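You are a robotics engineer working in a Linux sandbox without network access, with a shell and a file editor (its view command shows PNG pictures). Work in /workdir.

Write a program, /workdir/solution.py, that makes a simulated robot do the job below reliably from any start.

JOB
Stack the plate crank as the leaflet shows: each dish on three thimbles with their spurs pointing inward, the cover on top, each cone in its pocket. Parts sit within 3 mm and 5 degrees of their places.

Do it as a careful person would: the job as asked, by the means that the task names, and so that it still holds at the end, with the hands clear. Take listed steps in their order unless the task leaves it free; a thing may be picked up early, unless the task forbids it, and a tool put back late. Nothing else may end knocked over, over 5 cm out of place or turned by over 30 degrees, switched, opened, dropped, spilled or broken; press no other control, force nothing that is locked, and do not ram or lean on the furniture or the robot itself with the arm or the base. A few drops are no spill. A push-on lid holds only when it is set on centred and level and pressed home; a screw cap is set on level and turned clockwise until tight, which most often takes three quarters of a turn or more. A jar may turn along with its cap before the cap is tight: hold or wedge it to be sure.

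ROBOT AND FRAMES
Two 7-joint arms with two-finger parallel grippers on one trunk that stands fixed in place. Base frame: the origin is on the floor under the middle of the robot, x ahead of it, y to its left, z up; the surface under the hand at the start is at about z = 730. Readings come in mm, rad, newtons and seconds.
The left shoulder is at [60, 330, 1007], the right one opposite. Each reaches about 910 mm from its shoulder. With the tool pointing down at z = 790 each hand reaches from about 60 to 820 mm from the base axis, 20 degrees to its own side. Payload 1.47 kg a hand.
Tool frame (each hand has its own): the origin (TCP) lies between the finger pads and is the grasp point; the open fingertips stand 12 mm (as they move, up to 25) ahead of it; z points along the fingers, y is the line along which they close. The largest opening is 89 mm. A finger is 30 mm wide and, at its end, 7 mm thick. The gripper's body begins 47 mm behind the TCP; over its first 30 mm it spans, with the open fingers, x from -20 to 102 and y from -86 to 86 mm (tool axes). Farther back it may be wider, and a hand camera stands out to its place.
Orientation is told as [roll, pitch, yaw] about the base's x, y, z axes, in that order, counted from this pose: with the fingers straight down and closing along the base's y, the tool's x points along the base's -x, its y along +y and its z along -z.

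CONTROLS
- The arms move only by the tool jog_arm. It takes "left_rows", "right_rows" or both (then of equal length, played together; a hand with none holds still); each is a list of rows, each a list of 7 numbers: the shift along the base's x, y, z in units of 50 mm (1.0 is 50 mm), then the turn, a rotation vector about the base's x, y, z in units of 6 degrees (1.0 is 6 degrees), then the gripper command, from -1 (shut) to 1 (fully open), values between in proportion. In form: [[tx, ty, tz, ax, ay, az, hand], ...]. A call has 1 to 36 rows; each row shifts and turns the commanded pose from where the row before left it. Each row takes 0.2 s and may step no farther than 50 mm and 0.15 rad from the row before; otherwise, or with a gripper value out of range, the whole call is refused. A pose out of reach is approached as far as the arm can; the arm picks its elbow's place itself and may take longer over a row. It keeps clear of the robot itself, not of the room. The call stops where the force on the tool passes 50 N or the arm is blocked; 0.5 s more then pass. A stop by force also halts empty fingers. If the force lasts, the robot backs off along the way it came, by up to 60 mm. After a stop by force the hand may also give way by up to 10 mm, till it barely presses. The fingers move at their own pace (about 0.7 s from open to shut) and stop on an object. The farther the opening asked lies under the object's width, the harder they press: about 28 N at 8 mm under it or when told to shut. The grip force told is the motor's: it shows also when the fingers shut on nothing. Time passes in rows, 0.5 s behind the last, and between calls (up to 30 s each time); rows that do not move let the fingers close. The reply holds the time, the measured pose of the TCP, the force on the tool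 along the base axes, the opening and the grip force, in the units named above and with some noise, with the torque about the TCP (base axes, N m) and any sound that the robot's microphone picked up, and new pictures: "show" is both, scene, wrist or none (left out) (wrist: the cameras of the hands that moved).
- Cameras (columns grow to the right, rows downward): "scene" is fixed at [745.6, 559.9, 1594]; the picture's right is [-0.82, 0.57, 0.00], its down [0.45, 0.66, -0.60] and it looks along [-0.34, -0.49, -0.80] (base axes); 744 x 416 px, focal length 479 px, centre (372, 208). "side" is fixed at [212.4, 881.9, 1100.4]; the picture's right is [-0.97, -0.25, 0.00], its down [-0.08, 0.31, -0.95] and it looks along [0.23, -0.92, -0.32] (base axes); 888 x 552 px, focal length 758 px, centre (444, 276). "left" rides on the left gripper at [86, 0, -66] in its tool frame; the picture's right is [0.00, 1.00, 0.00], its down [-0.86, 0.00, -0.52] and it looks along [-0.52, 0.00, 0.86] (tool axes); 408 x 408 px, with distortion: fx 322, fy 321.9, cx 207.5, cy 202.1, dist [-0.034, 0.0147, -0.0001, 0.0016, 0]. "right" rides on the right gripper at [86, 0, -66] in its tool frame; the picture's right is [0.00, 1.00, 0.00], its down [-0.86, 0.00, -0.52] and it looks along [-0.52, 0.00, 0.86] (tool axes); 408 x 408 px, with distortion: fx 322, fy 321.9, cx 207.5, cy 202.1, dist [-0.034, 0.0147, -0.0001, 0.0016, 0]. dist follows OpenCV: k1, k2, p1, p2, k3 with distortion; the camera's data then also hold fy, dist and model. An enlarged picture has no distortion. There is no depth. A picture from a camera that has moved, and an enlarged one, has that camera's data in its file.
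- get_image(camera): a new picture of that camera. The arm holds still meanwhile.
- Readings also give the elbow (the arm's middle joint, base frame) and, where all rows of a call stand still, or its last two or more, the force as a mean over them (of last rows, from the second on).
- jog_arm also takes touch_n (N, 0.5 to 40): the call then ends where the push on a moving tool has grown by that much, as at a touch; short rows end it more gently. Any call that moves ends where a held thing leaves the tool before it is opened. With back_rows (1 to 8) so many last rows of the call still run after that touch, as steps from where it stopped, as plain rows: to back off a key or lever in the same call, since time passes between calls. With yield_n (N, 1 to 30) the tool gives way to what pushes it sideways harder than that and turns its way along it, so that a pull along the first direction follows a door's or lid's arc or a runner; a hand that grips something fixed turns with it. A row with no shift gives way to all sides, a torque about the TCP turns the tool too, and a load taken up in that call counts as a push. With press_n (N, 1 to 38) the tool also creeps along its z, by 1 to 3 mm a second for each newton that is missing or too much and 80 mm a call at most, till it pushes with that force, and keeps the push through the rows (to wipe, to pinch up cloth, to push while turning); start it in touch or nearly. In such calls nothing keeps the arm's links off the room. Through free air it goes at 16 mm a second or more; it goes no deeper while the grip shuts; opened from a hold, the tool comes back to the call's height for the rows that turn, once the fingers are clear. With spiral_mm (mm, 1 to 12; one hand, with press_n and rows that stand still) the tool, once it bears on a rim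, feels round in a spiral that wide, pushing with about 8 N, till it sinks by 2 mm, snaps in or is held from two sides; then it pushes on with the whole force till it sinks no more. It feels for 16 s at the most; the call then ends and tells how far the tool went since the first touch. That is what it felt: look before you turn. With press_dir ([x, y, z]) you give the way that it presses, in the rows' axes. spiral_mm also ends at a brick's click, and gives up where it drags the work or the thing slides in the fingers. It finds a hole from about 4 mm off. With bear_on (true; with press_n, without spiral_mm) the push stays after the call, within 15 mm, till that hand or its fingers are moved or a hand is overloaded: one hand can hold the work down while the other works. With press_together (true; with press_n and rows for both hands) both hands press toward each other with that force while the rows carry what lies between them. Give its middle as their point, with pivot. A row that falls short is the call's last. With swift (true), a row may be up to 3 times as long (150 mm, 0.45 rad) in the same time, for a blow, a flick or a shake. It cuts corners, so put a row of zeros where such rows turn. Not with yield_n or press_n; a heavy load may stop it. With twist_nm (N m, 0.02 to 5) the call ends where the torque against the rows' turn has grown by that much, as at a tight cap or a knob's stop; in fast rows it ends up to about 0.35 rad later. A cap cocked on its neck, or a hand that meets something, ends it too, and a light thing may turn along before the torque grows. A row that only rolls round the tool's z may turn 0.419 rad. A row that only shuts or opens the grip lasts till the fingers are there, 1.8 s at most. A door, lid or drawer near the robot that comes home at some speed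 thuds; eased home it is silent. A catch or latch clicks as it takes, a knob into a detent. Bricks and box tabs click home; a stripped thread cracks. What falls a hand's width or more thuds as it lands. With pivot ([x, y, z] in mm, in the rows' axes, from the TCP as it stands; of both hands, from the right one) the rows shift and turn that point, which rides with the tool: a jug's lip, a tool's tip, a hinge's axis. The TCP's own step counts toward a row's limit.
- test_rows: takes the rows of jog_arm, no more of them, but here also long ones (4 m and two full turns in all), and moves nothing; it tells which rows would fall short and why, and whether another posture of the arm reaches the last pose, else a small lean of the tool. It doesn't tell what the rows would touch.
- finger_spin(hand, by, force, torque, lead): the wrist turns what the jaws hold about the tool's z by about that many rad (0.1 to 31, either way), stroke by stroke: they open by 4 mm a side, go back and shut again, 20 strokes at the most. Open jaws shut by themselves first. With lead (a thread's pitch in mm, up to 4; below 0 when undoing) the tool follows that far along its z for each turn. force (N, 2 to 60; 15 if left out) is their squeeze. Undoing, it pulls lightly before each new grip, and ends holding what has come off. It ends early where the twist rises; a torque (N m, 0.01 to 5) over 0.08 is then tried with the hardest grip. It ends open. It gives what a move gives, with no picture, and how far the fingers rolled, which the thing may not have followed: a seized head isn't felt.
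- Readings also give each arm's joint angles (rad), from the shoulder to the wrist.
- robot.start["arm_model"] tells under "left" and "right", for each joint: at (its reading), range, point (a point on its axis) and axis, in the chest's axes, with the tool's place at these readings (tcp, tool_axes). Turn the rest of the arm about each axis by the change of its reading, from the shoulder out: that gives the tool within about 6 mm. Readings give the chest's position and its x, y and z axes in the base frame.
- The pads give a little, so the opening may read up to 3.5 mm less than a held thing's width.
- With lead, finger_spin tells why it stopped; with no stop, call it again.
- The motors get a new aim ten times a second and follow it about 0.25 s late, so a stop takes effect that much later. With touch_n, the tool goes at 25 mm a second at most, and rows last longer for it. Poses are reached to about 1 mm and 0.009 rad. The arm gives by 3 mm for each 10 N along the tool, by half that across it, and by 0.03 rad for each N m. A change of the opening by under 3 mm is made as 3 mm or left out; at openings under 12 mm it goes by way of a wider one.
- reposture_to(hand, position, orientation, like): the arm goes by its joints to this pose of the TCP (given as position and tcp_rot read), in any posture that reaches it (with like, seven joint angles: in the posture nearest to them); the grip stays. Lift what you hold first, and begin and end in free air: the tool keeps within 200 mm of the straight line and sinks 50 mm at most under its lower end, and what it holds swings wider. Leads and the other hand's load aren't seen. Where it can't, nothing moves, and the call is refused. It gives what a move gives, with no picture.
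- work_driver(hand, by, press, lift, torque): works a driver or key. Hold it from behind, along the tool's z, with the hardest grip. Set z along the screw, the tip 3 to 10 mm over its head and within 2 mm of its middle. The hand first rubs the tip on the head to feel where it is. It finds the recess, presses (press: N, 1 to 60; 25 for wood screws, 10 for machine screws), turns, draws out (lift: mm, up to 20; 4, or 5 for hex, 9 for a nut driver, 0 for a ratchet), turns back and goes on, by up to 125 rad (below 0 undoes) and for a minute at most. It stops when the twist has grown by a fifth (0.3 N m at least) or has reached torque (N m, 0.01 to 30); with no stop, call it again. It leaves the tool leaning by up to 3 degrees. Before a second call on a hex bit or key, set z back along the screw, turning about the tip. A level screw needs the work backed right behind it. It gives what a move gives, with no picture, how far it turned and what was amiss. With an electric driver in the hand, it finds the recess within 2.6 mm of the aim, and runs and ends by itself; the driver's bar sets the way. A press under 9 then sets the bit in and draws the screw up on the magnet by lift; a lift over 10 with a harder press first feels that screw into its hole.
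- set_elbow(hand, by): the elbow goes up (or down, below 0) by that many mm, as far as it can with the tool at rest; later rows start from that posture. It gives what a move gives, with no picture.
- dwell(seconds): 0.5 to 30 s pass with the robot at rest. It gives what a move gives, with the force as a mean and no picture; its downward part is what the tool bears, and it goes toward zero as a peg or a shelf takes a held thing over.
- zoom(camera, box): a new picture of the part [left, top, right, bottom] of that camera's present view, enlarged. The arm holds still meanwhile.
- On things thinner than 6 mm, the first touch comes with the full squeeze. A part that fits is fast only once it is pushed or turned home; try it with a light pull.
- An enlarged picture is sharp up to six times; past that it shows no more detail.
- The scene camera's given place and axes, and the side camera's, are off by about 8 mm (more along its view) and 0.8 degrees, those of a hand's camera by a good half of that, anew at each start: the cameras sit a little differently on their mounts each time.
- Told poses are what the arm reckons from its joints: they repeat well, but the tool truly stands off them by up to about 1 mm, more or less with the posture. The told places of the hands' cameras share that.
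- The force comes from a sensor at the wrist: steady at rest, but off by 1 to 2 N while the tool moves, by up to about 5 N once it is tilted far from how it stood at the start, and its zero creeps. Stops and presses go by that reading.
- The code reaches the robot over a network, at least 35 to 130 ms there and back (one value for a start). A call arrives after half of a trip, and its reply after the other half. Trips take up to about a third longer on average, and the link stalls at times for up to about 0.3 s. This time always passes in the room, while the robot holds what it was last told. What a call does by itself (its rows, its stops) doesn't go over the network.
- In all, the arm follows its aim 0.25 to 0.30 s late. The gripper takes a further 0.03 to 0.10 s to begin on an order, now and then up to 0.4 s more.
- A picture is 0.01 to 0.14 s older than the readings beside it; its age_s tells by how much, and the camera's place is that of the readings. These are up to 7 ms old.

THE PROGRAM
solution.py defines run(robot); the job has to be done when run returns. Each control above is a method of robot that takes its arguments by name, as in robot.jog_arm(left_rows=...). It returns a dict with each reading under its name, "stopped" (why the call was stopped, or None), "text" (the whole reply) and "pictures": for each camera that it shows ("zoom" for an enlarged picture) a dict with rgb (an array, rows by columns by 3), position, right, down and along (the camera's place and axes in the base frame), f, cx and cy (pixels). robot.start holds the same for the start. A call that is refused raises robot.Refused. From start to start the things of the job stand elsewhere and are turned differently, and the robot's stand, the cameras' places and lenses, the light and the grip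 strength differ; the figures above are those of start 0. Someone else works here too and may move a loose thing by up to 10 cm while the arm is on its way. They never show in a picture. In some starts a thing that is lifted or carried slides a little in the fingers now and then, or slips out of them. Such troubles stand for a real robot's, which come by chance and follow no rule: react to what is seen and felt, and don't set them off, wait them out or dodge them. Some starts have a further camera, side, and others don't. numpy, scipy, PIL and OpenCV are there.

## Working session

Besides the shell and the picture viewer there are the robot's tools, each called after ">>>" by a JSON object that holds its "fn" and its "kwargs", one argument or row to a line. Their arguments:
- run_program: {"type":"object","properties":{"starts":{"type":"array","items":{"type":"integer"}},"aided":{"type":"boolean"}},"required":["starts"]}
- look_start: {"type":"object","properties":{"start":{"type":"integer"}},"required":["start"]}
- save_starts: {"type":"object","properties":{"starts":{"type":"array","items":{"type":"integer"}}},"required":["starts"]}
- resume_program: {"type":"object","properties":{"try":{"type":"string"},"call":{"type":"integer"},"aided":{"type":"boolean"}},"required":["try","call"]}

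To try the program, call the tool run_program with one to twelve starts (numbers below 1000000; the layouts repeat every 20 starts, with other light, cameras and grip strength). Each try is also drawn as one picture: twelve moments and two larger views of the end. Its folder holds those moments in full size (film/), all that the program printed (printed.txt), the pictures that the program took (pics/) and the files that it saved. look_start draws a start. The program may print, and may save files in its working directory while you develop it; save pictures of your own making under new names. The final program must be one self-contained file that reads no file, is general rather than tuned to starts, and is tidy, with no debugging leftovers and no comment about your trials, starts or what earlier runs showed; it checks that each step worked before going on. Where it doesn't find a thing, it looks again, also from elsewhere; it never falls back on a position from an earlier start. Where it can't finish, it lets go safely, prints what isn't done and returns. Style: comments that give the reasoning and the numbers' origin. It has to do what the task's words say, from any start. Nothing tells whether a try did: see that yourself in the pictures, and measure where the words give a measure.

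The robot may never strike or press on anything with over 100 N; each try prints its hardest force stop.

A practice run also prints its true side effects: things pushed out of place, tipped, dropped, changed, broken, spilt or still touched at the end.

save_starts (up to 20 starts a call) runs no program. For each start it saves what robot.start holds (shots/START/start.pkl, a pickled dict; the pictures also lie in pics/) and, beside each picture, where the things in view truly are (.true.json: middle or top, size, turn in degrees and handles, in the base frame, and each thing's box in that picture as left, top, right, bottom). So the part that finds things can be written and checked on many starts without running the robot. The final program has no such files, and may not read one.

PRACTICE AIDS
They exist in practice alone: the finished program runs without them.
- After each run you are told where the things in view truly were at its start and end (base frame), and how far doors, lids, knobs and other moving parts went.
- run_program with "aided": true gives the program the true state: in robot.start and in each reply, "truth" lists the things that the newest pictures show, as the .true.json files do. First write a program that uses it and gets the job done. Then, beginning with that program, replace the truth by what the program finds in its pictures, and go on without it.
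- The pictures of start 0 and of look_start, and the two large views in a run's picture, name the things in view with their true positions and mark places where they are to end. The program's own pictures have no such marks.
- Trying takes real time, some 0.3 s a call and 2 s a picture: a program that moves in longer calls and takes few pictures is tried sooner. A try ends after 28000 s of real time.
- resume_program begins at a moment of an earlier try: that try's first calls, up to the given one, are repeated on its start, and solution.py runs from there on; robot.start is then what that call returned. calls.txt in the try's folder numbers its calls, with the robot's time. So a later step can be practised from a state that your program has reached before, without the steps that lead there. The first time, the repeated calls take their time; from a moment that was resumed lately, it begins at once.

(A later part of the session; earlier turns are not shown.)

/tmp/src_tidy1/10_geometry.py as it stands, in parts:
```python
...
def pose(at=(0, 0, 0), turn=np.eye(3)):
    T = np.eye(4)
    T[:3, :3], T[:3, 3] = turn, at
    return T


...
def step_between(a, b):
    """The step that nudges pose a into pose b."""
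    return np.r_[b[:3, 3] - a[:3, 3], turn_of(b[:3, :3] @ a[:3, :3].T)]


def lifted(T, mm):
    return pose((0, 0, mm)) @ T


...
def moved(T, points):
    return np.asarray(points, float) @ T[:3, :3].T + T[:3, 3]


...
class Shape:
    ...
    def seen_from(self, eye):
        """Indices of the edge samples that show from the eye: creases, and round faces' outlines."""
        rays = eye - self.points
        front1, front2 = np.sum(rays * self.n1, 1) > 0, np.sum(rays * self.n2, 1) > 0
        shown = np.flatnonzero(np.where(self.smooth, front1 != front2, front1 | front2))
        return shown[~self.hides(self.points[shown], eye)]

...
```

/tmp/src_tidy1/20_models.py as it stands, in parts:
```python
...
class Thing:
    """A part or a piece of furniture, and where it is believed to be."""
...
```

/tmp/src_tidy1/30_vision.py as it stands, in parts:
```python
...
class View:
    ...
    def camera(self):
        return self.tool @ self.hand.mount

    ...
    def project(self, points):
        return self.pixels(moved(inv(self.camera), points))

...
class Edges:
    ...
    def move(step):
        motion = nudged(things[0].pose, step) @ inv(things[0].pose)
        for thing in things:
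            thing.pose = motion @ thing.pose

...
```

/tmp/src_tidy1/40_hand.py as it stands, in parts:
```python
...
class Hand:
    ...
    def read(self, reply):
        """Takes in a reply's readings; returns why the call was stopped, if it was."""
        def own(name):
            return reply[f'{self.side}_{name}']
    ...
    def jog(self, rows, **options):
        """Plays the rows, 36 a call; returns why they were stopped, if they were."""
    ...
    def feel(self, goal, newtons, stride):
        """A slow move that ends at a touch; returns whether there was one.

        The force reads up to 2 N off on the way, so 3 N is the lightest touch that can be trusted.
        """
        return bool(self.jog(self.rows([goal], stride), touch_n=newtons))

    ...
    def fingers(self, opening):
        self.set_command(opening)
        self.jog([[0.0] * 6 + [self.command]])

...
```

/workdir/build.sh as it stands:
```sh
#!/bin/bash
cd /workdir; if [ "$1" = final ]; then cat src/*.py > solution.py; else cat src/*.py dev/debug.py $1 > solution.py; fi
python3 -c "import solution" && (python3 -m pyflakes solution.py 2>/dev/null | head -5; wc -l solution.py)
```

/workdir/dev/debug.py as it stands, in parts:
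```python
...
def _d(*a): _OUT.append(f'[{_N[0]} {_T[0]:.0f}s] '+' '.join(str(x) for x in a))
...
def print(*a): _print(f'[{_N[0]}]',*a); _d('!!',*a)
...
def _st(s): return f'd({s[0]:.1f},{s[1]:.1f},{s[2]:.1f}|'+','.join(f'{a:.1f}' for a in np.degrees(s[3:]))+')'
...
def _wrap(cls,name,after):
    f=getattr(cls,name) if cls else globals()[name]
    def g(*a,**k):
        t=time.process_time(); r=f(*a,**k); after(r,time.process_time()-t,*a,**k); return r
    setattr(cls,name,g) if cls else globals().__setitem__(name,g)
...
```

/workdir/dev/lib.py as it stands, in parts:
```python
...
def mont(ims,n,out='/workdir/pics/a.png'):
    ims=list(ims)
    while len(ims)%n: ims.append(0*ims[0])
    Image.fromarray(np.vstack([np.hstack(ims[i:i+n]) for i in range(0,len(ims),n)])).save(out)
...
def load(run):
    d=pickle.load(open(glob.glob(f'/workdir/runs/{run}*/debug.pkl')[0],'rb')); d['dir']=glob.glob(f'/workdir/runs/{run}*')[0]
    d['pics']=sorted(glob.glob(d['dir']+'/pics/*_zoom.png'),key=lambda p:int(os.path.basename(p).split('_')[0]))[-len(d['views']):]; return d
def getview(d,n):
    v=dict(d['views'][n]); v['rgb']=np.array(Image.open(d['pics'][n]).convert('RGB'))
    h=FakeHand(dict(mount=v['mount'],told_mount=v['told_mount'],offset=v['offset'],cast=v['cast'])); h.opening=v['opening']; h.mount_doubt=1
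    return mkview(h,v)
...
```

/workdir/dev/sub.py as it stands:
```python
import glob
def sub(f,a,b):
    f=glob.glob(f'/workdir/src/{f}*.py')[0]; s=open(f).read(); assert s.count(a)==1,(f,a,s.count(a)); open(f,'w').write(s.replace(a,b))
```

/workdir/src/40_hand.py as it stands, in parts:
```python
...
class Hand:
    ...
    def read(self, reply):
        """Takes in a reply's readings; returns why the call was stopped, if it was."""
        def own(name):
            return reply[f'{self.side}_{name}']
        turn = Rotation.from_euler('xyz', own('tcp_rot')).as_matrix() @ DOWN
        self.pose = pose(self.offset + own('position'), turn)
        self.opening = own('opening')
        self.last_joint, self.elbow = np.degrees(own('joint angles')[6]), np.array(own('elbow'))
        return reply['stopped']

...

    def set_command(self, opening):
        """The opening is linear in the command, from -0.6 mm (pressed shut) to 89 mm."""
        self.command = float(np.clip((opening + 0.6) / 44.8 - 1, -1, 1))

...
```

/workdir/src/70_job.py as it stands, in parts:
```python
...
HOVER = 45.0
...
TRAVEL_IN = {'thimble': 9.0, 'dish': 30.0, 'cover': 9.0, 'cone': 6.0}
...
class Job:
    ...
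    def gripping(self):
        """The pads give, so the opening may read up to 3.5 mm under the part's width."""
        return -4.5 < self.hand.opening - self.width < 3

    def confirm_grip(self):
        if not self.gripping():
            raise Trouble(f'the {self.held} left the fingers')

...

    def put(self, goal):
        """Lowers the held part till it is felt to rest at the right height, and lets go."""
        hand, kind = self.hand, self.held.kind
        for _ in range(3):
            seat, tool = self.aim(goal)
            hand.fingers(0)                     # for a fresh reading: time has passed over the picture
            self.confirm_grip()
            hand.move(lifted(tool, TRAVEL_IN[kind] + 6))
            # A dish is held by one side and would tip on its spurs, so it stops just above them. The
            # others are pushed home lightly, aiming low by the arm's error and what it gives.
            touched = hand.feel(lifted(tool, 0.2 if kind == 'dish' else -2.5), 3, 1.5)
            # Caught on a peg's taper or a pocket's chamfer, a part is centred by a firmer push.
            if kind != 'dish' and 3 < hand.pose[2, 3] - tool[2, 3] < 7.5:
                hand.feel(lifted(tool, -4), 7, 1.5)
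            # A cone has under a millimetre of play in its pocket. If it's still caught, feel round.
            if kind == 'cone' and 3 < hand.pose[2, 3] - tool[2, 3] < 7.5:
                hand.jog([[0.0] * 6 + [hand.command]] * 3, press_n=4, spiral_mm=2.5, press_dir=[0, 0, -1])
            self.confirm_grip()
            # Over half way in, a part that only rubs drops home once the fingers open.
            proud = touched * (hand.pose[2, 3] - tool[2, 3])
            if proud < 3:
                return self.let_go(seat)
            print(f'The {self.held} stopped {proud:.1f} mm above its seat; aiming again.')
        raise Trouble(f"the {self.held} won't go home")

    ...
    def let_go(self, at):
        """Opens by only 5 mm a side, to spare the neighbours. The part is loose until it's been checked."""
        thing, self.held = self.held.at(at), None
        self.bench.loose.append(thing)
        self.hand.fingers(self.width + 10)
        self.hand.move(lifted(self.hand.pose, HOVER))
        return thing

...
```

```bash
cd /workdir && for r in runs/033_*; do echo $r; grep -h "PECK\| plan " $r/debug.txt | sed 's/^\[[^]]*\] //; s/PECK [a-z]* cone//; s/plan \([a-z]*\) .* w\([0-9]* az[-0-9]* lean[-0-9]*\).*/== \1 \2/' | tr -s ' '; done
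```

```text
runs/033_start41
== orange 21 az16 lean-8
 (0,0) at(-0.7,0.1) proud 3.6 -> 3.6 F[-3.4 -1. 4.5] r[14. -1.]
 (0.8,0) at(0.8,0.7) proud 4.8 -> 4.2 F[-2.3 0. 5. ] r[20. 2.]
 (-0.8,0) at(-0.9,-0.5) proud 2.8 
 (0,0.8) at(-0.3,0.7) proud 3.8 -> 3.8 F[-1.4 -1. 4.2] r[ 2. -1.]
 (0,-0.8) at(-0.9,-0.5) proud -0.5 
 (1.6,0) at(2.2,0.1) proud 5.2 -> 5.2 F[-0.9 -0.4 3.8] r[ 19. -20.]
 (-1.6,0) at(-1.6,-0.7) proud 3.1 -> -0.3 F[ 0.3 -0.1 0.1] r[-17. -32.]
 (0,1.6) at(0.0,1.5) proud 4.2 -> 4.1 F[-1.3 -1.3 4.2] r[6. 9.]
 (0,-1.6) at(-1.1,-1.0) proud 2.9 
 (0,0) at(0.1,-0.0) proud 3.8 -> 3.7 F[-2. -0.7 3.8] r[ 22. -14.]
== orange 21 az-16 lean-8
 (0,0) at(-0.8,-0.0) proud 3.2 -> 2.9 F[-3.7 -1.4 4.8] r[14. -2.]
 (0.8,0) at(1.8,-0.3) proud 5.0 -> 4.9 F[ 0.2 -0.9 4. ] r[ 8. 10.]
 (-0.8,0) at(-0.9,-0.6) proud -0.7 
 (0,0.8) at(-0.2,0.5) proud 3.6 -> 3.1 F[-4. -2. 7.] r[7. 1.]
 (0,-0.8) at(-0.9,-0.1) proud 2.9 
 (1.6,0) at(1.7,-0.2) proud 5.2 -> 5.1 F[-0.7 1. 4.1] r[ 3. -23.]
 (-1.6,0) at(-1.3,0.4) proud -0.7 
 (0,1.6) at(-0.2,1.4) proud 3.6 -> 3.5 F[-1.9 -1.5 4.6] r[16. 4.]
 (0,-1.6) at(-0.3,-0.7) proud 3.5 -> 3.0 F[-3.3 -0.6 5.7] r[ 2. -2.]
 (0,0) at(-0.8,0.4) proud 2.6 
== yellow 21 az16 lean-8
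 (0,0) at(-0.4,0.9) proud 4.0 -> 3.9 F[-2.9 -0.7 5.5] r[ 8. 12.]
 (0.8,0) at(0.2,0.5) proud 4.1 -> 4.4 F[-4. -1.1 4.5] r[10. -3.]
 (-0.8,0) at(-0.9,-0.7) proud 3.1 -> -0.7 F[-1.3 -1.6 6.2] r[-11. -2.]
 (0,0.8) at(-0.1,1.4) proud 3.9 -> 3.8 F[-2.1 -2.2 6.3] r[ 3. 10.]
 (0,-0.8) at(-0.8,-0.9) proud 2.6 
 (1.6,0) at(1.6,0.1) proud 5.3 -> 5.3 F[-0.6 0.1 3.6] r[17. 16.]
 (-1.6,0) at(-0.7,0.2) proud -0.6 
 (0,1.6) at(-0.2,1.0) proud 3.7 -> 3.6 F[-1.8 -2. 4.6] r[11. 12.]
 (0,-1.6) at(-1.1,-0.8) proud 2.8 
 (0,0) at(-0.7,-0.3) proud 3.4 -> 3.3 F[-4.2 -1.5 6.6] r[1. 3.]
== purple 21 az16 lean-8
 (0,0) at(-0.3,0.2) proud 3.9 -> 3.8 F[-2.9 -0.3 5.2] r[ 8. -9.]
== purple 21 az-16 lean-22
 (0,0) at(-0.3,-0.6) proud 4.5 -> 4.2 F[-3.5 -2.1 5.8] r[ 9. -3.]
 (0.8,0) at(0.5,0.9) proud 5.0 -> 4.6 F[-2. -0.9 5. ] r[ 5. -18.]
 (-0.8,0) at(-0.9,0.0) proud -0.4 
 (0,0.8) at(-0.3,1.3) proud 4.3 -> 4.0 F[-3.3 -1.3 5.9] r[ 4. -13.]
 (0,-0.8) at(-0.5,-0.8) proud 4.0 -> 3.8 F[-3.8 -1.7 6.3] r[ 11. -17.]
 (1.6,0) at(1.5,0.7) proud 5.6 -> 5.5 F[-1. 0. 5.] r[ 6. -7.]
 (-1.6,0) at(-1.3,0.0) proud -0.3 
 (0,1.6) at(0.3,2.1) proud 4.2 -> 4.1 F[-1.9 -2.3 6.1] r[2. 3.]
 (0,-1.6) at(-0.4,-1.0) proud 4.3 -> 4.3 F[-1.2 0.5 5. ] r[ 3. -9.]
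 (0,0) at(-0.6,-0.4) proud 4.2 -> 3.9 F[-2.3 -1. 5.2] r[ 10. -12.]
runs/033_start60
== orange 21 az16 lean-15
 (0,0) at(-0.7,-0.2) proud 0.2 
 (0.8,0) at(0.2,0.5) proud 4.2 -> 3.9 F[-2. 0.2 3.6] r[5. 1.]
 (-0.8,0) at(-0.9,-0.1) proud -0.1 
 (0,0.8) at(-0.4,0.2) proud 3.4 -> -0.0 F[-0.8 -1.9 3.8] r[14. 8.]
 (0,-0.8) at(0.5,-1.3) proud 5.1 -> 4.8 F[1.2 2.2 4.8] r[ 11. -13.]
 (1.6,0) at(1.0,-0.6) proud 4.8 -> 4.3 F[-1.2 0.6 4.2] r[1. 8.]
 (-1.6,0) at(-1.7,0.3) proud 4.5 -> 4.4 F[1.6 2. 5.2] r[ 6. -6.]
 (0,1.6) at(-0.4,1.1) proud -0.0 
 (0,-1.6) at(0.6,-1.3) proud 5.1 -> 4.8 F[1.3 2.4 5.2] r[ 12. -12.]
 (0,0) at(-0.2,-0.2) proud 4.0 -> -0.3 F[0.2 0.3 1.7] r[ 9. -12.]
plan yellow cone (595.1,-420.9,742.3) y160.1 t0.1 NONE 1.5s
== yellow 21 az-164 lean0
== yellow 21 az-16 lean-22
== yellow 21 az-16 lean-22
 (0,0) at(-0.8,0.5) proud 4.1 -> 1.5 F[-2.8 -0.1 0.6] r[-33. -11.]
 (0.8,0) at(1.2,-0.7) proud 5.8 -> 4.7 F[-2.5 -0.1 2.9] r[20. -7.]
 (-0.8,0) at(-1.2,-0.0) proud 3.6 -> 0.0 F[0.9 1.7 4.7] r[ 9. -2.]
 (0,0.8) at(-0.7,0.9) proud 3.8 -> 1.5 F[-3.6 -0.8 0.2] r[89. -6.]
 (0,-0.8) at(0.1,-1.0) proud 4.3 -> 4.2 F[-1.1 1. 4.2] r[ 8. -5.]
 (1.6,0) at(0.6,-0.5) proud 4.8 -> 4.3 F[-2.6 0.5 5.7] r[ 6. -8.]
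 (-1.6,0) at(-1.3,0.3) proud 3.8 -> 1.2 F[-0.1 0.2 -0.4] r[-21. -53.]
 (0,1.6) at(-1.1,1.0) proud -0.2 
 (0,-1.6) at(0.2,-1.5) proud 4.9 -> 4.6 F[1.5 1.9 5.2] r[4. 0.]
 (0,0) at(-0.5,0.1) proud 3.6 -> -0.4 F[-0.6 0.7 3. ] r[3. 2.]
== purple 21 az-16 lean-22
 (0,0) at(-0.9,0.6) proud 0.2 
 (0.8,0) at(0.5,-0.5) proud 4.9 -> 4.2 F[-2.9 -0. 3.8] r[ 11. -10.]
 (-0.8,0) at(-0.8,0.4) proud 0.2 
 (0,0.8) at(0.0,0.4) proud 0.2 
 (0,-0.8) at(-0.6,-0.4) proud 0.4 
 (1.6,0) at(1.9,-0.5) proud 6.1 -> 4.0 F[-0.9 0.4 5.1] r[-6. -7.]
 (-1.6,0) at(-1.9,1.0) proud 5.0 -> 4.3 F[2.3 0.7 5.2] r[-8. 11.]
 (0,1.6) at(-0.4,1.6) proud 4.6 -> -0.0 F[ 0.6 -2.2 3.2] r[13. 8.]
 (0,-1.6) at(0.1,-0.6) proud 4.5 -> 4.0 F[1.8 3.6 6.2] r[-11. -11.]
 (0,0) at(-0.2,0.0) proud 4.0 -> -0.0 F[1.4 2.2 6.5] r[ 8. -3.]
runs/033_start61
== orange 21 az16 lean-8
 (0,0) at(-0.8,-0.1) proud 3.9 -> 3.7 F[-2.8 -0.2 4.9] r[ 9. -0.]
 (0.8,0) at(0.5,0.7) proud 5.4 -> 4.7 F[-2.5 -0.3 4.4] r[5. 6.]
 (-0.8,0) at(-0.6,0.2) proud 3.9 -> 3.8 F[-1.5 -1.4 4. ] r[-5. 17.]
 (0,0.8) at(0.2,1.1) proud 4.9 -> 4.7 F[-2. -2.1 6. ] r[ 4. 19.]
 (0,-0.8) at(-0.4,-0.3) proud 4.3 -> 4.1 F[-3.4 -0.4 4.4] r[24. 13.]
 (1.6,0) at(1.8,0.6) proud 6.1 -> 5.7 F[0.2 0.2 3.5] r[ 0. -6.]
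 (-1.6,0) at(-1.6,-0.2) proud 3.7 -> -0.1 F[-1.9 -1.8 5.6] r[ 2. 12.]
 (0,1.6) at(0.1,1.3) proud 4.8 -> 4.6 F[ 0. -2.6 4.5] r[-3. 23.]
 (0,-1.6) at(-0.1,-1.1) proud 4.0 -> 3.6 F[-2.9 -0.5 4.4] r[20. 19.]
 (0,0) at(-0.6,0.0) proud 3.9 -> 3.8 F[-1.2 -1.9 4.5] r[-11. 33.]
== yellow 21 az16 lean-8
 (0,0) at(-0.1,-0.2) proud 4.0 -> 0.7 F[-0.8 -0.2 0.8] r[99. -5.]
 (0.8,0) at(1.0,0.0) proud 5.6 -> 5.3 F[-2. -1.7 5.1] r[-3. 20.]
 (-0.8,0) at(-0.5,-0.4) proud 0.9 
 (0,0.8) at(0.2,0.7) proud 5.4 -> 5.0 F[-1.3 -3.8 5.7] r[12. 22.]
 (0,-0.8) at(-0.4,-1.1) proud 3.9 -> 0.6 F[-1.6 -1.5 5.6] r[-15. 7.]
 (1.6,0) at(1.4,0.4) proud 5.2 -> 4.9 F[-2.8 -0.7 5.2] r[1. 9.]
 (-1.6,0) at(-0.9,-0.1) proud 5.0 -> 0.7 F[ 1.4 -0.9 0.8] r[122. -66.]
 (0,1.6) at(0.3,1.1) proud 5.8 -> 5.6 F[ 0.1 -2.9 5.1] r[-17. 21.]
 (0,-1.6) at(-0.2,-1.0) proud 4.5 -> 0.9 F[-2.3 0.8 0.6] r[92. 62.]
 (0,0) at(-0.2,-0.8) proud 4.5 -> 0.7 F[ 0.2 -0.2 0. ] r[-90. 76.]
== purple 21 az16 lean-8
 (0,0) at(-0.3,0.3) proud 4.1 -> 4.0 F[-2.3 -2. 5.5] r[ 6. 11.]
 (0.8,0) at(0.7,-0.4) proud 5.1 -> 4.3 F[-2.8 -0.9 5.5] r[ 0. -1.]
 (-0.8,0) at(-0.9,0.2) proud 3.1 -> -0.3 F[-0.6 -2.4 6. ] r[ -8. -10.]
 (0,0.8) at(0.5,0.8) proud 4.3 -> 4.3 F[-1.1 -2.5 5.9] r[-10. 9.]
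 (0,-0.8) at(-0.7,-1.0) proud 3.3 -> -0.2 F[-2.4 -2.4 7.5] r[4. 1.]
 (1.6,0) at(0.6,-0.3) proud 4.6 -> 4.5 F[-2.8 -1. 4.7] r[5. 7.]
 (-1.6,0) at(-1.7,-0.2) proud 3.5 -> -0.0 F[-0.7 -1.4 3.6] r[ 12. -15.]
 (0,1.6) at(0.5,1.8) proud 4.7 -> 4.5 F[-1.5 -1.9 5.3] r[-6. 13.]
 (0,-1.6) at(-0.4,-1.0) proud 3.7 -> 0.1 F[-0.8 1.3 0.2] r[-142. -135.]
 (0,0) at(-0.2,0.1) proud 3.8 -> 3.7 F[-2.8 -1.2 5.3] r[-8. 5.]
runs/033_start76
== orange 21 az16 lean-15
 (0,0) at(-0.2,-0.3) proud 4.5 -> 1.9 F[-0.2 0.3 0.2] r[21. 27.]
 (0.8,0) at(0.6,0.6) proud 5.4 -> 5.2 F[-3.2 -0.7 5.4] r[ 3. 10.]
 (-0.8,0) at(-0.7,-0.3) proud 4.3 -> 1.1 F[-0.8 -0.2 2.5] r[-15. 13.]
 (0,0.8) at(-0.2,0.6) proud 4.5 -> 1.3 F[-0.1 0.4 -0.5] r[ 19. -137.]
 (0,-0.8) at(0.3,-0.1) proud 5.0 -> 4.7 F[-3.1 -0.7 5.7] r[ 5. 18.]
 (1.6,0) at(2.1,-0.7) proud 6.8 -> 6.7 F[ 0.3 -0.7 3.6] r[10. 16.]
 (-1.6,0) at(-1.1,0.3) proud 1.0 
 (0,1.6) at(-0.3,1.0) proud 4.5 -> 0.9 F[-0.4 0.1 2.3] r[-24. -39.]
 (0,-1.6) at(0.5,-0.9) proud 5.2 -> 5.2 F[-2.1 1.2 6. ] r[ 7. -2.]
 (0,0) at(-0.3,0.5) proud 4.5 -> 1.3 F[-0.2 0.2 -0. ] r[-124. -109.]
== yellow 21 az16 lean-8
 (0,0) at(-0.2,0.8) proud 4.7 -> 4.5 F[-2.8 -0.9 5.7] r[11. 15.]
 (0.8,0) at(-0.0,0.2) proud 4.9 -> 4.4 F[-2.9 -0.4 5.5] r[1. 8.]
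 (-0.8,0) at(-0.2,-0.4) proud 4.3 -> 4.0 F[-2.8 -1. 5.6] r[-2. 21.]
 (0,0.8) at(0.3,0.5) proud 5.0 -> 4.6 F[-3. -0.8 5.3] r[ 5. 15.]
 (0,-0.8) at(-0.6,-0.6) proud 4.1 -> 3.7 F[-3.5 -0.6 5.6] r[23. 4.]
 (1.6,0) at(1.7,0.2) proud 5.7 -> 5.6 F[-1.2 -0.2 5.3] r[ 12. -12.]
 (-1.6,0) at(-1.4,-0.2) proud 0.0 
 (0,1.6) at(0.0,1.3) proud 4.7 -> 4.6 F[-2.5 -1. 5.9] r[ 7. 14.]
 (0,-1.6) at(-0.7,-1.2) proud 4.3 -> 3.9 F[-3.3 -0.3 5. ] r[19. 1.]
 (0,0) at(-0.9,-0.1) proud 3.7 -> 3.5 F[-2.8 -0.7 5.9] r[10. 11.]
== purple 21 az16 lean-8
 (0,0) at(0.9,0.6) proud 5.4 -> 5.4 F[0.5 0.5 4.1] r[ -6. -10.]
 (0.8,0) at(1.2,0.5) proud 5.5 -> 5.4 F[-1.6 -0. 5.8] r[ 16. -19.]
 (-0.8,0) at(-1.0,0.1) proud 3.5 -> 3.2 F[-3. -1.1 5.8] r[5. 2.]
 (0,0.8) at(0.0,0.8) proud 4.8 -> 4.7 F[-2.5 -0.7 5.1] r[-7. 6.]
 (0,-0.8) at(-0.1,-0.8) proud 4.4 -> 4.2 F[-3.1 -0.9 5.8] r[ 9. 14.]
 (1.6,0) at(1.7,0.6) proud 5.6 -> 5.5 F[-1.6 0.1 5.7] r[18. 11.]
 (-1.6,0) at(-1.4,-0.2) proud -0.5 
 (0,1.6) at(-0.2,2.1) proud 4.6 -> 4.3 F[-2.5 -0.8 5.3] r[-2. 14.]
 (0,-1.6) at(0.6,-1.5) proud 4.9 -> 4.7 F[-2.5 -0.8 5.3] r[-2. 13.]
 (0,0) at(-0.2,0.5) proud 4.4 -> 4.2 F[-2.8 -0.7 5.4] r[7. 5.]
```

```bash
cd /workdir && cat > /tmp/cc.py <<'EOF'
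exec(open('/workdir/dev/lib.py').read())
import collections
S=collections.defaultdict(list)
for p in sorted(glob.glob('/workdir/runs/0[23]*/debug.pkl')):
    run=p.split('/')[-2]
    if run<'024' or run[:3] in('025','027','028','029'): continue
    d=load(run); seen=set()
    for who,n,q,th,oth,st in d['log']:
        k,P=th[0]
        if who in('check','measure_held') and q>.45 and (who,n) not in seen:
            seen.add((who,n))
            A=st[:3,:3].T if k=='cone' or who=='check' else d['views'][n]['told_tool'][:3,:3].T
            s=step_between(st,P); key=''
            if k=='cone' and who=='check':
                b=oth[0][1]; key=round((inv(b)@st)[1,3])
            S[who,k,key].append(np.r_[A@s[:3],np.degrees(A@s[3:])])
np.set_printoptions(precision=2,suppress=True,sign=' ',floatmode='fixed')
for k in sorted(S,key=str): print(k,len(S[k]),np.median(S[k],0),np.std(S[k],0))
EOF
python3 /tmp/cc.py; python3 - <<'EOF'
exec(open('/workdir/dev/lib.py').read())
d=load('033_start76')
print([(w,n,th[0][0]) for w,n,q,th,o,s in d['log'] if w in('sight','check')])
EOF
```

```text
('check', 'cone', -44) 30 [ 0.15 -0.03  0.30  0.03 -0.13 -0.68] [ 0.64  0.33  0.21  0.18  0.27  1.09]
('check', 'cone', 0) 30 [ 0.29 -0.01  0.41  0.02 -0.16 -0.24] [ 0.67  0.36  0.18  0.16  0.34  0.86]
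('check', 'cone', 44) 29 [ 0.02 -0.00  0.22  0.08  0.15 -0.12] [ 0.49  0.38  0.20  0.21  0.41  0.81]
('check', 'cover', '') 26 [ 0.07  0.12  0.55 -0.06 -0.04  0.05] [ 0.37  0.32  0.32  0.14  0.18  0.18]
('check', 'dish', '') 104 [ 0.25 -0.01 -0.33  0.00 -0.11  0.00] [ 0.33  0.46  0.28  0.20  0.15  0.00]
('check', 'thimble', '') 315 [ 0.01  0.06  0.10 -0.03  0.04 -0.04] [ 0.42  0.38  0.22  0.20  0.18  0.87]
('measure_held', 'cone', '') 105 [-0.48 -0.07  0.31 -0.14  0.12  0.00] [ 0.56  0.27  0.43  0.28  0.70  0.08]
('measure_held', 'cover', '') 27 [-0.05 -0.20 -0.17 -0.11  0.05 -0.05] [ 0.20  0.24  0.92  0.26  0.15  0.30]
('measure_held', 'dish', '') 108 [ 0.09 -0.01 -0.07  0.03  0.02  0.00] [ 0.88  0.36  0.73  0.23  0.28  0.00]
('measure_held', 'thimble', '') 323 [-0.13 -0.06  0.01 -0.03 -0.00  0.09] [ 0.37  0.20  0.68  0.11  0.51  0.82]
[('sight', 19, 'cone'), ('check', 22, 'cone'), ('sight', 23, 'cone'), ('check', 26, 'cone'), ('sight', 27, 'cone'), ('check', 30, 'cone')]
```

```bash
cd /workdir && cat > /tmp/cd.py <<'EOF'
exec(open('/workdir/dev/lib.py').read())
ims=[]
for run,who,idx in [('026_start61','sight',0),('026_start61','measure_held',0),('026_start61','check',1),('025_start8','sight',0),('031_start75','sight',1),('031_start75','measure_held',2)]:
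    d=load(run); E=[e for e in d['log'] if e[0]==who and e[3][0][0]=='cone']; e=E[idx]; v=getview(d,e[1]); t=Thing('cone',e[3][0][1])
    c=v.project(moved(t.pose,[(0,0,11)]))[0]; depth=moved(inv(v.camera),t.pose[:3,3])[2]; h=int(19*v.f/depth)
    u0,v0=int(c[0]-h),int(c[1]-h); sc=640/(2*h)
    M=np.array([[sc,0,-sc*(u0-.5)-.5],[0,sc,-sc*(v0-.5)-.5]]); im=cv2.warpAffine(v.rgb,M,(640,640),flags=cv2.INTER_CUBIC)
    im=np.uint8(255*(im/255)**.7)
    s=t.shape; sh=s.seen_from(moved(inv(t.pose),v.camera[:3,3]))
    for u in v.project(moved(t.pose,s.points[sh])): cv2.circle(im,tuple(np.round((M@np.r_[u,1])).astype(int).tolist()),2,(0,255,255),-1)
    cv2.putText(im,f'{run} {who} {sc*v.f/depth:.0f}px/mm',(4,16),0,.5,(255,255,0),1); ims.append(im)
mont(ims,3)
EOF
python3 /tmp/cd.py
```

```text
(no output)
```

View /workdir/pics/a.png

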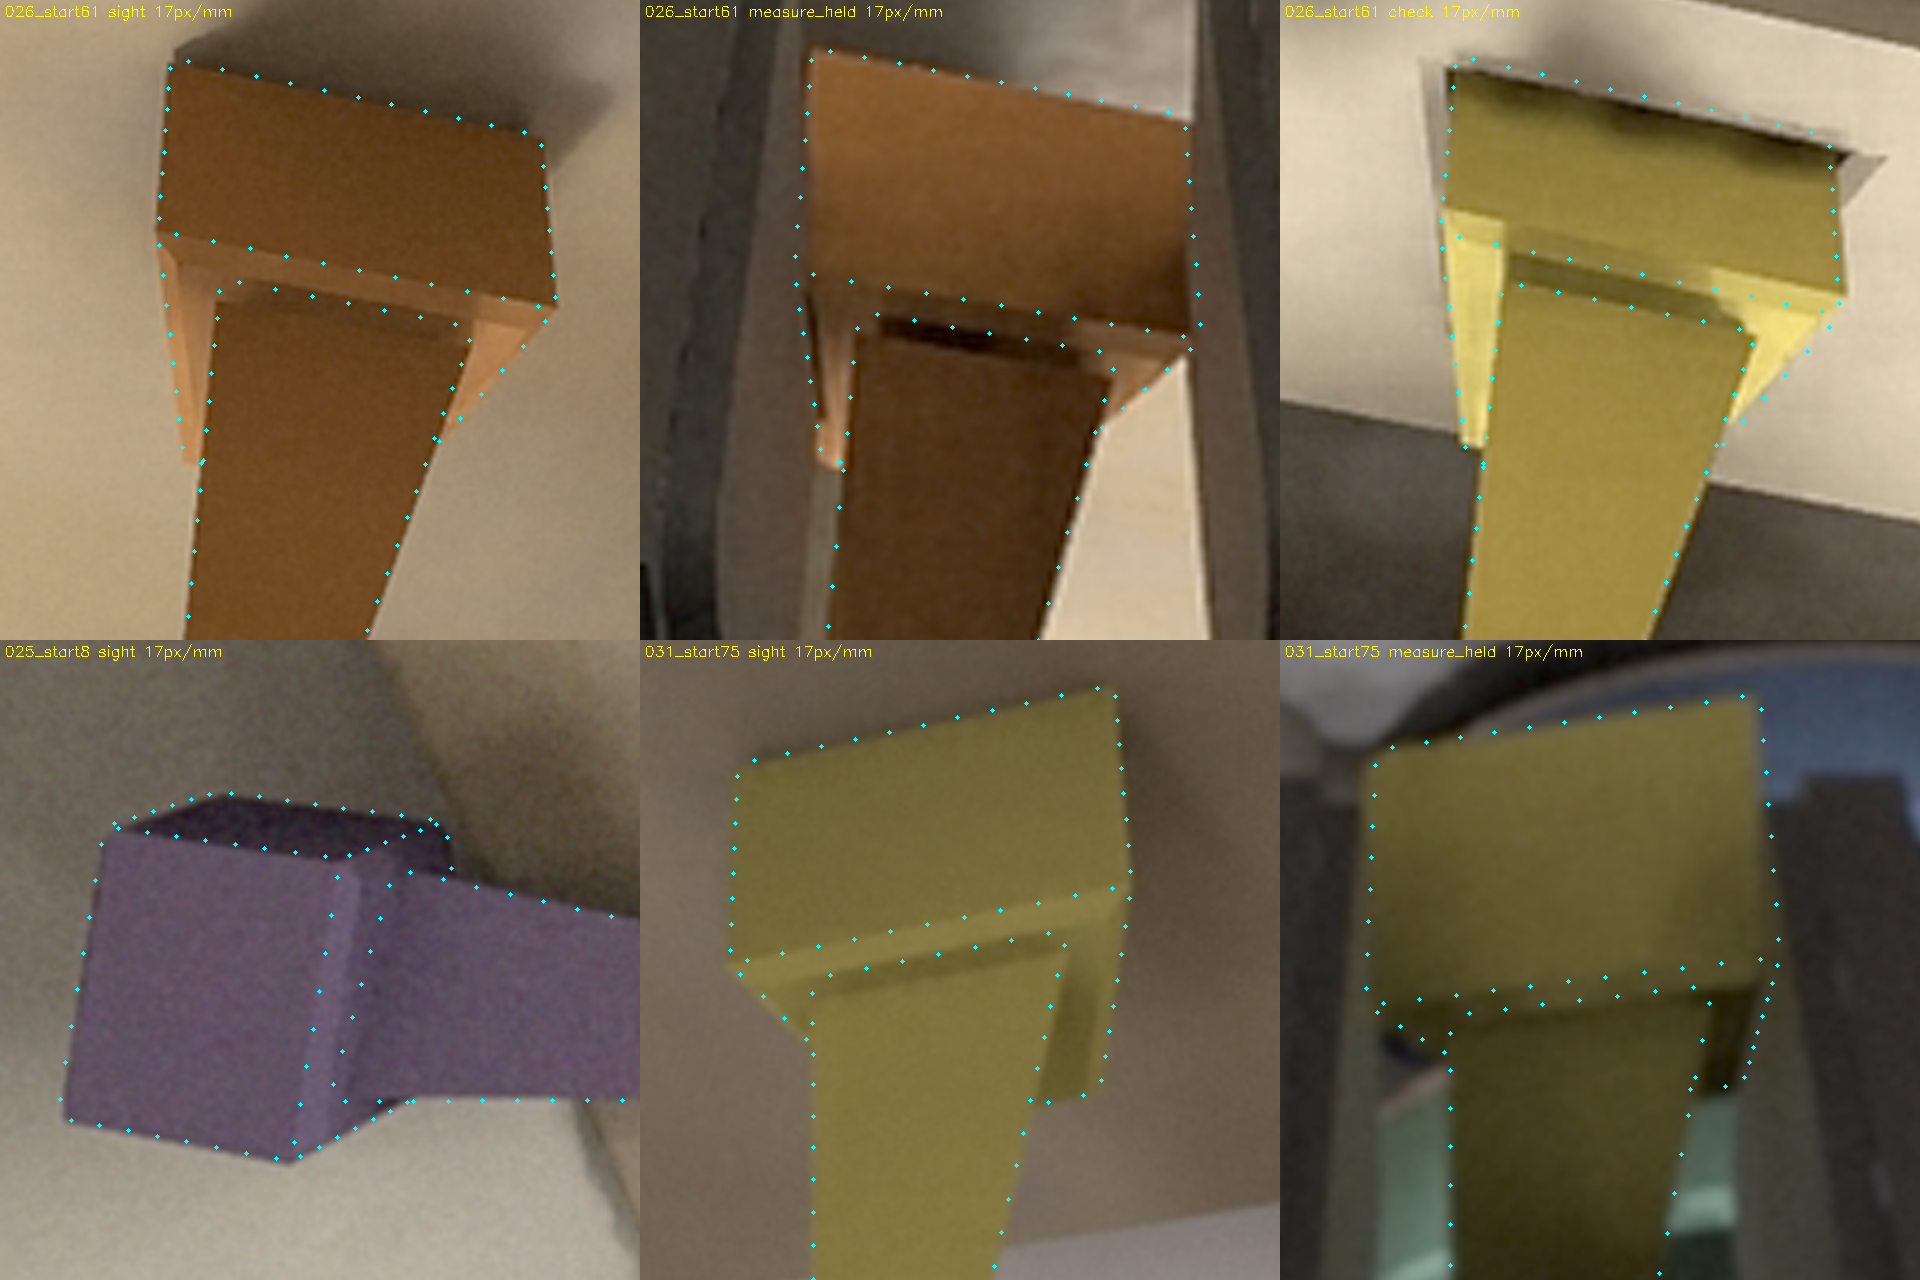

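```bash
cd /workdir && python3 - <<'EOF'
exec(open('dev/sub.py').read())
sub('40', '''        self.opening = own('opening')
''', '''        self.opening, self.force = own('opening'), np.array(own('wrist_force'))
''')
sub('40', '''    def set_command(self, opening):''', '''    def press_down(self, newtons, shift):
        """Presses down while shifting sideways; the still rows give a steady reading of the force."""
        rows = [[*step / 50, 0, 0, 0, self.command] for step in (shift, *np.zeros((3, 3)))]
        self.jog(np.array(rows).tolist(), press_n=newtons, press_dir=[0, 0, -1])

    def set_command(self, opening):''')
sub('70', '''            hand.fingers(0)                     # for a fresh reading: time has passed over the picture
            self.confirm_grip()
''', '''            hand.fingers(0)                     # for a fresh reading: time has passed over the picture
            self.confirm_grip()
            unloaded = hand.force
''')
sub('70', '''            # Caught on a peg's taper or a pocket's chamfer, a part is centred by a firmer push.
            if kind != 'dish' and 3 < hand.pose[2, 3] - tool[2, 3] < 7.5:
                hand.feel(lifted(tool, -4), 7, 1.5)
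            # A cone has under a millimetre of play in its pocket. If it's still caught, feel round.
            if kind == 'cone' and 3 < hand.pose[2, 3] - tool[2, 3] < 7.5:
                hand.jog([[0.0] * 6 + [hand.command]] * 3, press_n=4, spiral_mm=2.5, press_dir=[0, 0, -1])
''', '''            if touched and kind != 'dish':
                self.ease_in(tool, unloaded)
''')
sub('70', '''    def put(self, goal):''', '''    def ease_in(self, tool, unloaded):
        """Works the held part home if it has caught on a peg's taper or a pocket's chamfer.

        The slope pushes it toward the middle with about half the downward force. The hand follows
        that push in steps of the fit's play, 0.7 mm, so the light base isn't dragged along.
        """
        hand, shift = self.hand, np.zeros(3)
        for _ in range(6):
            if not (2 < hand.pose[2, 3] - tool[2, 3] < TRAVEL_IN[self.held.kind] + 1.5 and self.gripping()):
                return
            hand.press_down(5, shift)
            push = (hand.force - unloaded) * (1, 1, 0)
            shift = 0.7 * push / max(norm(push), 1.0)

    def put(self, goal):''')
sub('70', '''        self.hand.move(lifted(self.hand.pose, HOVER))
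        return thing''', '''        self.hand.move(lifted(self.hand.pose, HOVER), exact=False)
        return thing''')
EOF
sed -i '/^_wrap(Hand,.read.,lambda r,t,h,rep:setattr(h,.force./d' dev/debug.py
cat >> dev/debug.py <<'EOF'
_wrap(Hand,'press_down',lambda r,t,h,n,s:_d('  press',s.round(1),h.pose[:3,3].round(1),h.force,h.opening))
def _ease(r,t,j,tool,u):
    _d('  eased',j.held,_st(step_between(tool,j.hand.pose)))
_wrap(Job,'ease_in',_ease)
EOF
cat > /tmp/plan.py <<'EOF'

_aim=Job.aim
_rng=np.random.default_rng(int(time.time()))
_done=set()
def _xaim(job,goal):
    seat,tool=_aim(job,goal); k=len(job.to_do)
    if job.held.kind=='dish' or k in _done: return seat,tool
    _done.add(k); a=_rng.uniform(0,6.28); r=_rng.uniform(1.0,1.8) if job.held.kind=='cone' else _rng.uniform(1.2,2.4)
    _d('OFFSET',job.held,round(r,1),np.round([r*np.cos(a),r*np.sin(a)],1))
    return seat,pose((r*np.cos(a),r*np.sin(a),0))@tool
Job.aim=_xaim
EOF
./build.sh /tmp/plan.py
```

```text
1859 solution.py
```

>>> {"fn": "run_program", "kwargs": {
  "starts": [76,61,60,43],
  "aided": true
}}

```text
start 76: the program ran to its end; ended at 763 s after 471 calls; force stops 0; side effects: none; picture: runs/034_start76/film.png
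truly, at the start (base frame, mm): crank base middle [391.0, 19.0, 754.0], turned 124.0 degrees; kiln thimble middle [270.0, -142.0, 761.0], turned 107.0 degrees; kiln thimble middle [360.0, -145.0, 761.0], turned 132.0 degrees; kiln thimble middle [434.0, -144.0, 761.0], turned 119.0 degrees; glazed dish middle [262.0, 407.0, 750.0], turned -78.0 degrees; kiln thimble middle [283.0, -213.0, 761.0], turned 106.0 degrees; kiln thimble middle [344.0, -221.0, 761.0], turned 113.0 degrees; kiln thimble middle [498.0, -153.0, 761.0], turned -117.0 degrees; glazed dish middle [424.0, 211.0, 750.0], turned -90.0 degrees; kiln thimble middle [283.0, -287.0, 761.0], turned 117.0 degrees; kiln thimble middle [334.0, -313.0, 761.0], turned -15.0 degrees; kiln thimble middle [409.0, -291.0, 761.0], turned 7.0 degrees; glazed dish middle [299.0, 211.0, 750.0], turned -90.0 degrees; kiln thimble middle [299.0, -380.0, 761.0], turned -133.0 degrees; kiln thimble middle [574.0, -281.0, 761.0], turned -105.0 degrees; kiln thimble middle [388.0, -368.0, 761.0], turned -15.0 degrees
truly, at the end (base frame, mm): crank base middle [391.0, 19.0, 754.0], turned 124.0 degrees; kiln thimble middle [424.0, -10.0, 777.0], turned 64.0 degrees; kiln thimble middle [375.0, 59.0, 777.0], turned -175.0 degrees; kiln thimble middle [338.0, -17.0, 777.0], turned -56.0 degrees; glazed dish middle [379.0, 12.0, 775.0], turned -120.0 degrees; kiln thimble middle [424.0, -10.0, 807.0], turned 65.0 degrees; kiln thimble middle [338.0, -16.0, 807.0], turned -56.0 degrees; kiln thimble middle [375.0, 60.0, 807.0], turned -175.0 degrees; glazed dish middle [378.0, 11.0, 805.0], turned 126.0 degrees; kiln thimble middle [375.0, 60.0, 837.0], turned -175.0 degrees; kiln thimble middle [423.0, -10.0, 837.0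], turned 64.0 degrees; kiln thimble middle [338.0, -16.0, 837.0], turned -56.0 degrees; glazed dish middle [379.0, 12.0, 835.0], turned 34.0 degrees; kiln thimble middle [423.0, -9.0, 867.0], turned 63.0 degrees; kiln thimble middle [375.0, 61.0, 867.0], turned -175.0 degrees; kiln thimble middle [338.0, -15.0, 867.0], turned -55.0 degrees
[469] The crank is stacked.

start 61: the program ran to its end; ended at 795 s after 503 calls; force stops 0; side effects: none; picture: runs/034_start61/film.png
truly, at the start (base frame, mm): crank base middle [376.0, 40.0, 754.0], turned 93.0 degrees; kiln thimble middle [245.0, -158.0, 761.0], turned 15.0 degrees; kiln thimble middle [383.0, -91.0, 761.0], turned -19.0 degrees; kiln thimble middle [266.0, -88.0, 761.0], turned 95.0 degrees; glazed dish middle [267.0, 408.0, 750.0], turned 108.0 degrees; kiln thimble middle [297.0, -219.0, 761.0], turned 39.0 degrees; kiln thimble middle [355.0, -224.0, 761.0], turned 143.0 degrees; kiln thimble middle [458.0, -222.0, 761.0], turned 43.0 degrees; glazed dish middle [415.0, 205.0, 750.0], turned -90.0 degrees; kiln thimble middle [277.0, -293.0, 761.0], turned 117.0 degrees; kiln thimble middle [366.0, -317.0, 761.0], turned 118.0 degrees; kiln thimble middle [475.0, -372.0, 761.0], turned 77.0 degrees; glazed dish middle [290.0, 205.0, 750.0], turned -90.0 degrees; kiln thimble middle [567.0, -304.0, 761.0], turned 158.0 degrees; kiln thimble middle [280.0, -383.0, 761.0], turned 134.0 degrees; kiln thimble middle [557.0, -389.0, 761.0], turned 78.0 degrees
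truly, at the end (base frame, mm): crank base middle [375.0, 40.0, 754.0], turned 93.0 degrees; kiln thimble middle [388.0, -2.0, 777.0], turned 32.0 degrees; kiln thimble middle [383.0, 82.0, 777.0], turned 151.0 degrees; kiln thimble middle [312.0, 38.0, 777.0], turned -88.0 degrees; glazed dish middle [362.0, 40.0, 775.0], turned 66.0 degrees; kiln thimble middle [312.0, 38.0, 807.0], turned -87.0 degrees; kiln thimble middle [384.0, 82.0, 807.0], turned 153.0 degrees; kiln thimble middle [388.0, -2.0, 807.0], turned 32.0 degrees; glazed dish middle [362.0, 40.0, 805.0], turned 169.0 degrees; kiln thimble middle [384.0, 83.0, 837.0], turned 154.0 degrees; kiln thimble middle [312.0, 38.0, 837.0], turned -87.0 degrees; kiln thimble middle [312.0, 39.0, 867.0], turned -86.0 degrees; glazed dish middle [362.0, 41.0, 835.0], turned -57.0 degrees; kiln thimble middle [387.0, -2.0, 837.0], turned 32.0 degrees; kiln thimble middle [384.0, 83.0, 867.0], turned 152.0 degrees; kiln thimble middle [387.0, -1.0, 867.0], turned 31.0 degrees
[136] Trying again: the jaws closed to 0 mm on the blue dish.
[433] The yellow cone stopped 9.2 mm above its seat; aiming again.
[438] The yellow cone stopped 7.9 mm above its seat; aiming again.
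[443] The yellow cone stopped 8.5 mm above its seat; aiming again.
[443] Trying again: the yellow cone won't go home.
[501] The crank is stacked.

start 60: the program ran to its end; ended at 811 s after 519 calls; force stops 0; side effects: none; picture: runs/034_start60/film.png
truly, at the start (base frame, mm): crank base middle [466.0, -35.0, 754.0], turned -90.0 degrees; kiln thimble middle [376.0, -196.0, 761.0], turned 95.0 degrees; kiln thimble middle [453.0, -201.0, 761.0], turned 132.0 degrees; kiln thimble middle [541.0, -159.0, 761.0], turned 118.0 degrees; glazed dish middle [379.0, 321.0, 750.0], turned -54.0 degrees; kiln thimble middle [352.0, -288.0, 761.0], turned 169.0 degrees; kiln thimble middle [592.0, -229.0, 761.0], turned -114.0 degrees; kiln thimble middle [469.0, -285.0, 761.0], turned 169.0 degrees; glazed dish middle [515.0, 155.0, 750.0], turned -90.0 degrees; kiln thimble middle [589.0, -347.0, 761.0], turned 171.0 degrees; kiln thimble middle [674.0, -374.0, 761.0], turned -115.0 degrees; kiln thimble middle [654.0, -290.0, 761.0], turned 19.0 degrees; glazed dish middle [390.0, 155.0, 750.0], turned -90.0 degrees; kiln thimble middle [466.0, -356.0, 761.0], turned 71.0 degrees; kiln thimble middle [452.0, -415.0, 761.0], turned 115.0 degrees; kiln thimble middle [403.0, -295.0, 761.0], turned 171.0 degrees
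truly, at the end (base frame, mm): crank base middle [467.0, -35.0, 754.0], turned -90.0 degrees; kiln thimble middle [457.0, 7.0, 777.0], turned -150.0 degrees; kiln thimble middle [531.0, -35.0, 777.0], turned 90.0 degrees; kiln thimble middle [456.0, -78.0, 777.0], turned -29.0 degrees; glazed dish middle [482.0, -35.0, 775.0], turned -86.0 degrees; kiln thimble middle [457.0, -78.0, 837.0], turned -30.0 degrees; kiln thimble middle [456.0, -78.0, 807.0], turned -30.0 degrees; kiln thimble middle [531.0, -35.0, 807.0], turned 90.0 degrees; glazed dish middle [481.0, -35.0, 805.0], turned -134.0 degrees; kiln thimble middle [457.0, 8.0, 837.0], turned -150.0 degrees; kiln thimble middle [457.0, 8.0, 867.0], turned -150.0 degrees; kiln thimble middle [530.0, -34.0, 837.0], turned 90.0 degrees; glazed dish middle [481.0, -35.0, 835.0], turned 28.0 degrees; kiln thimble middle [457.0, -77.0, 867.0], turned -30.0 degrees; kiln thimble middle [530.0, -35.0, 867.0], turned 91.0 degrees; kiln thimble middle [458.0, 7.0, 807.0], turned -150.0 degrees
[109] Trying again: the thimble sits 0.6 mm and 6.0 degrees off its place.
[350] Trying again: the thimble sits 2.1 mm and 6.1 degrees off its place.
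[517] The crank is stacked.

start 43: the program ran to its end; ended at 736 s after 482 calls; force stops 0; side effects: none; picture: runs/034_start43/film.png
truly, at the start (base frame, mm): crank base middle [454.0, -104.0, 754.0], turned -7.0 degrees; kiln thimble middle [355.0, -343.0, 761.0], turned 145.0 degrees; kiln thimble middle [374.0, -284.0, 761.0], turned 82.0 degrees; kiln thimble middle [597.0, -171.0, 761.0], turned -117.0 degrees; glazed dish middle [382.0, 233.0, 750.0], turned 90.0 degrees; kiln thimble middle [406.0, -359.0, 761.0], turned -7.0 degrees; kiln thimble middle [476.0, -363.0, 761.0], turned 12.0 degrees; kiln thimble middle [535.0, -302.0, 761.0], turned 143.0 degrees; glazed dish middle [524.0, 59.0, 750.0], turned -91.0 degrees; kiln thimble middle [374.0, -436.0, 761.0], turned 116.0 degrees; kiln thimble middle [506.0, -439.0, 761.0], turned 172.0 degrees; kiln thimble middle [627.0, -540.0, 761.0], turned 152.0 degrees; glazed dish middle [399.0, 62.0, 750.0], turned -91.0 degrees; kiln thimble middle [556.0, -435.0, 761.0], turned 161.0 degrees; kiln thimble middle [662.0, -460.0, 761.0], turned -104.0 degrees; kiln thimble middle [340.0, -515.0, 761.0], turned 163.0 degrees
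truly, at the end (base frame, mm): crank base middle [454.0, -104.0, 754.0], turned -7.0 degrees; kiln thimble middle [495.0, -120.0, 807.0], turned 55.0 degrees; kiln thimble middle [462.0, -41.0, 777.0], turned 173.0 degrees; kiln thimble middle [495.0, -120.0, 777.0], turned 52.0 degrees; glazed dish middle [456.0, -90.0, 775.0], turned 23.0 degrees; kiln thimble middle [411.0, -110.0, 807.0], turned -68.0 degrees; kiln thimble middle [462.0, -41.0, 807.0], turned 172.0 degrees; kiln thimble middle [411.0, -109.0, 777.0], turned -66.0 degrees; glazed dish middle [456.0, -91.0, 805.0], turned -159.0 degrees; kiln thimble middle [461.0, -41.0, 837.0], turned 173.0 degrees; kiln thimble middle [495.0, -120.0, 837.0], turned 53.0 degrees; kiln thimble middle [410.0, -109.0, 867.0], turned -67.0 degrees; glazed dish middle [455.0, -90.0, 835.0], turned -98.0 degrees; kiln thimble middle [411.0, -110.0, 837.0], turned -68.0 degrees; kiln thimble middle [496.0, -119.0, 867.0], turned 52.0 degrees; kiln thimble middle [461.0, -41.0, 867.0], turned 173.0 degrees
[424] Trying again: the yellow cone has shifted too far in the fingers.
[479] The crank is stacked.
```

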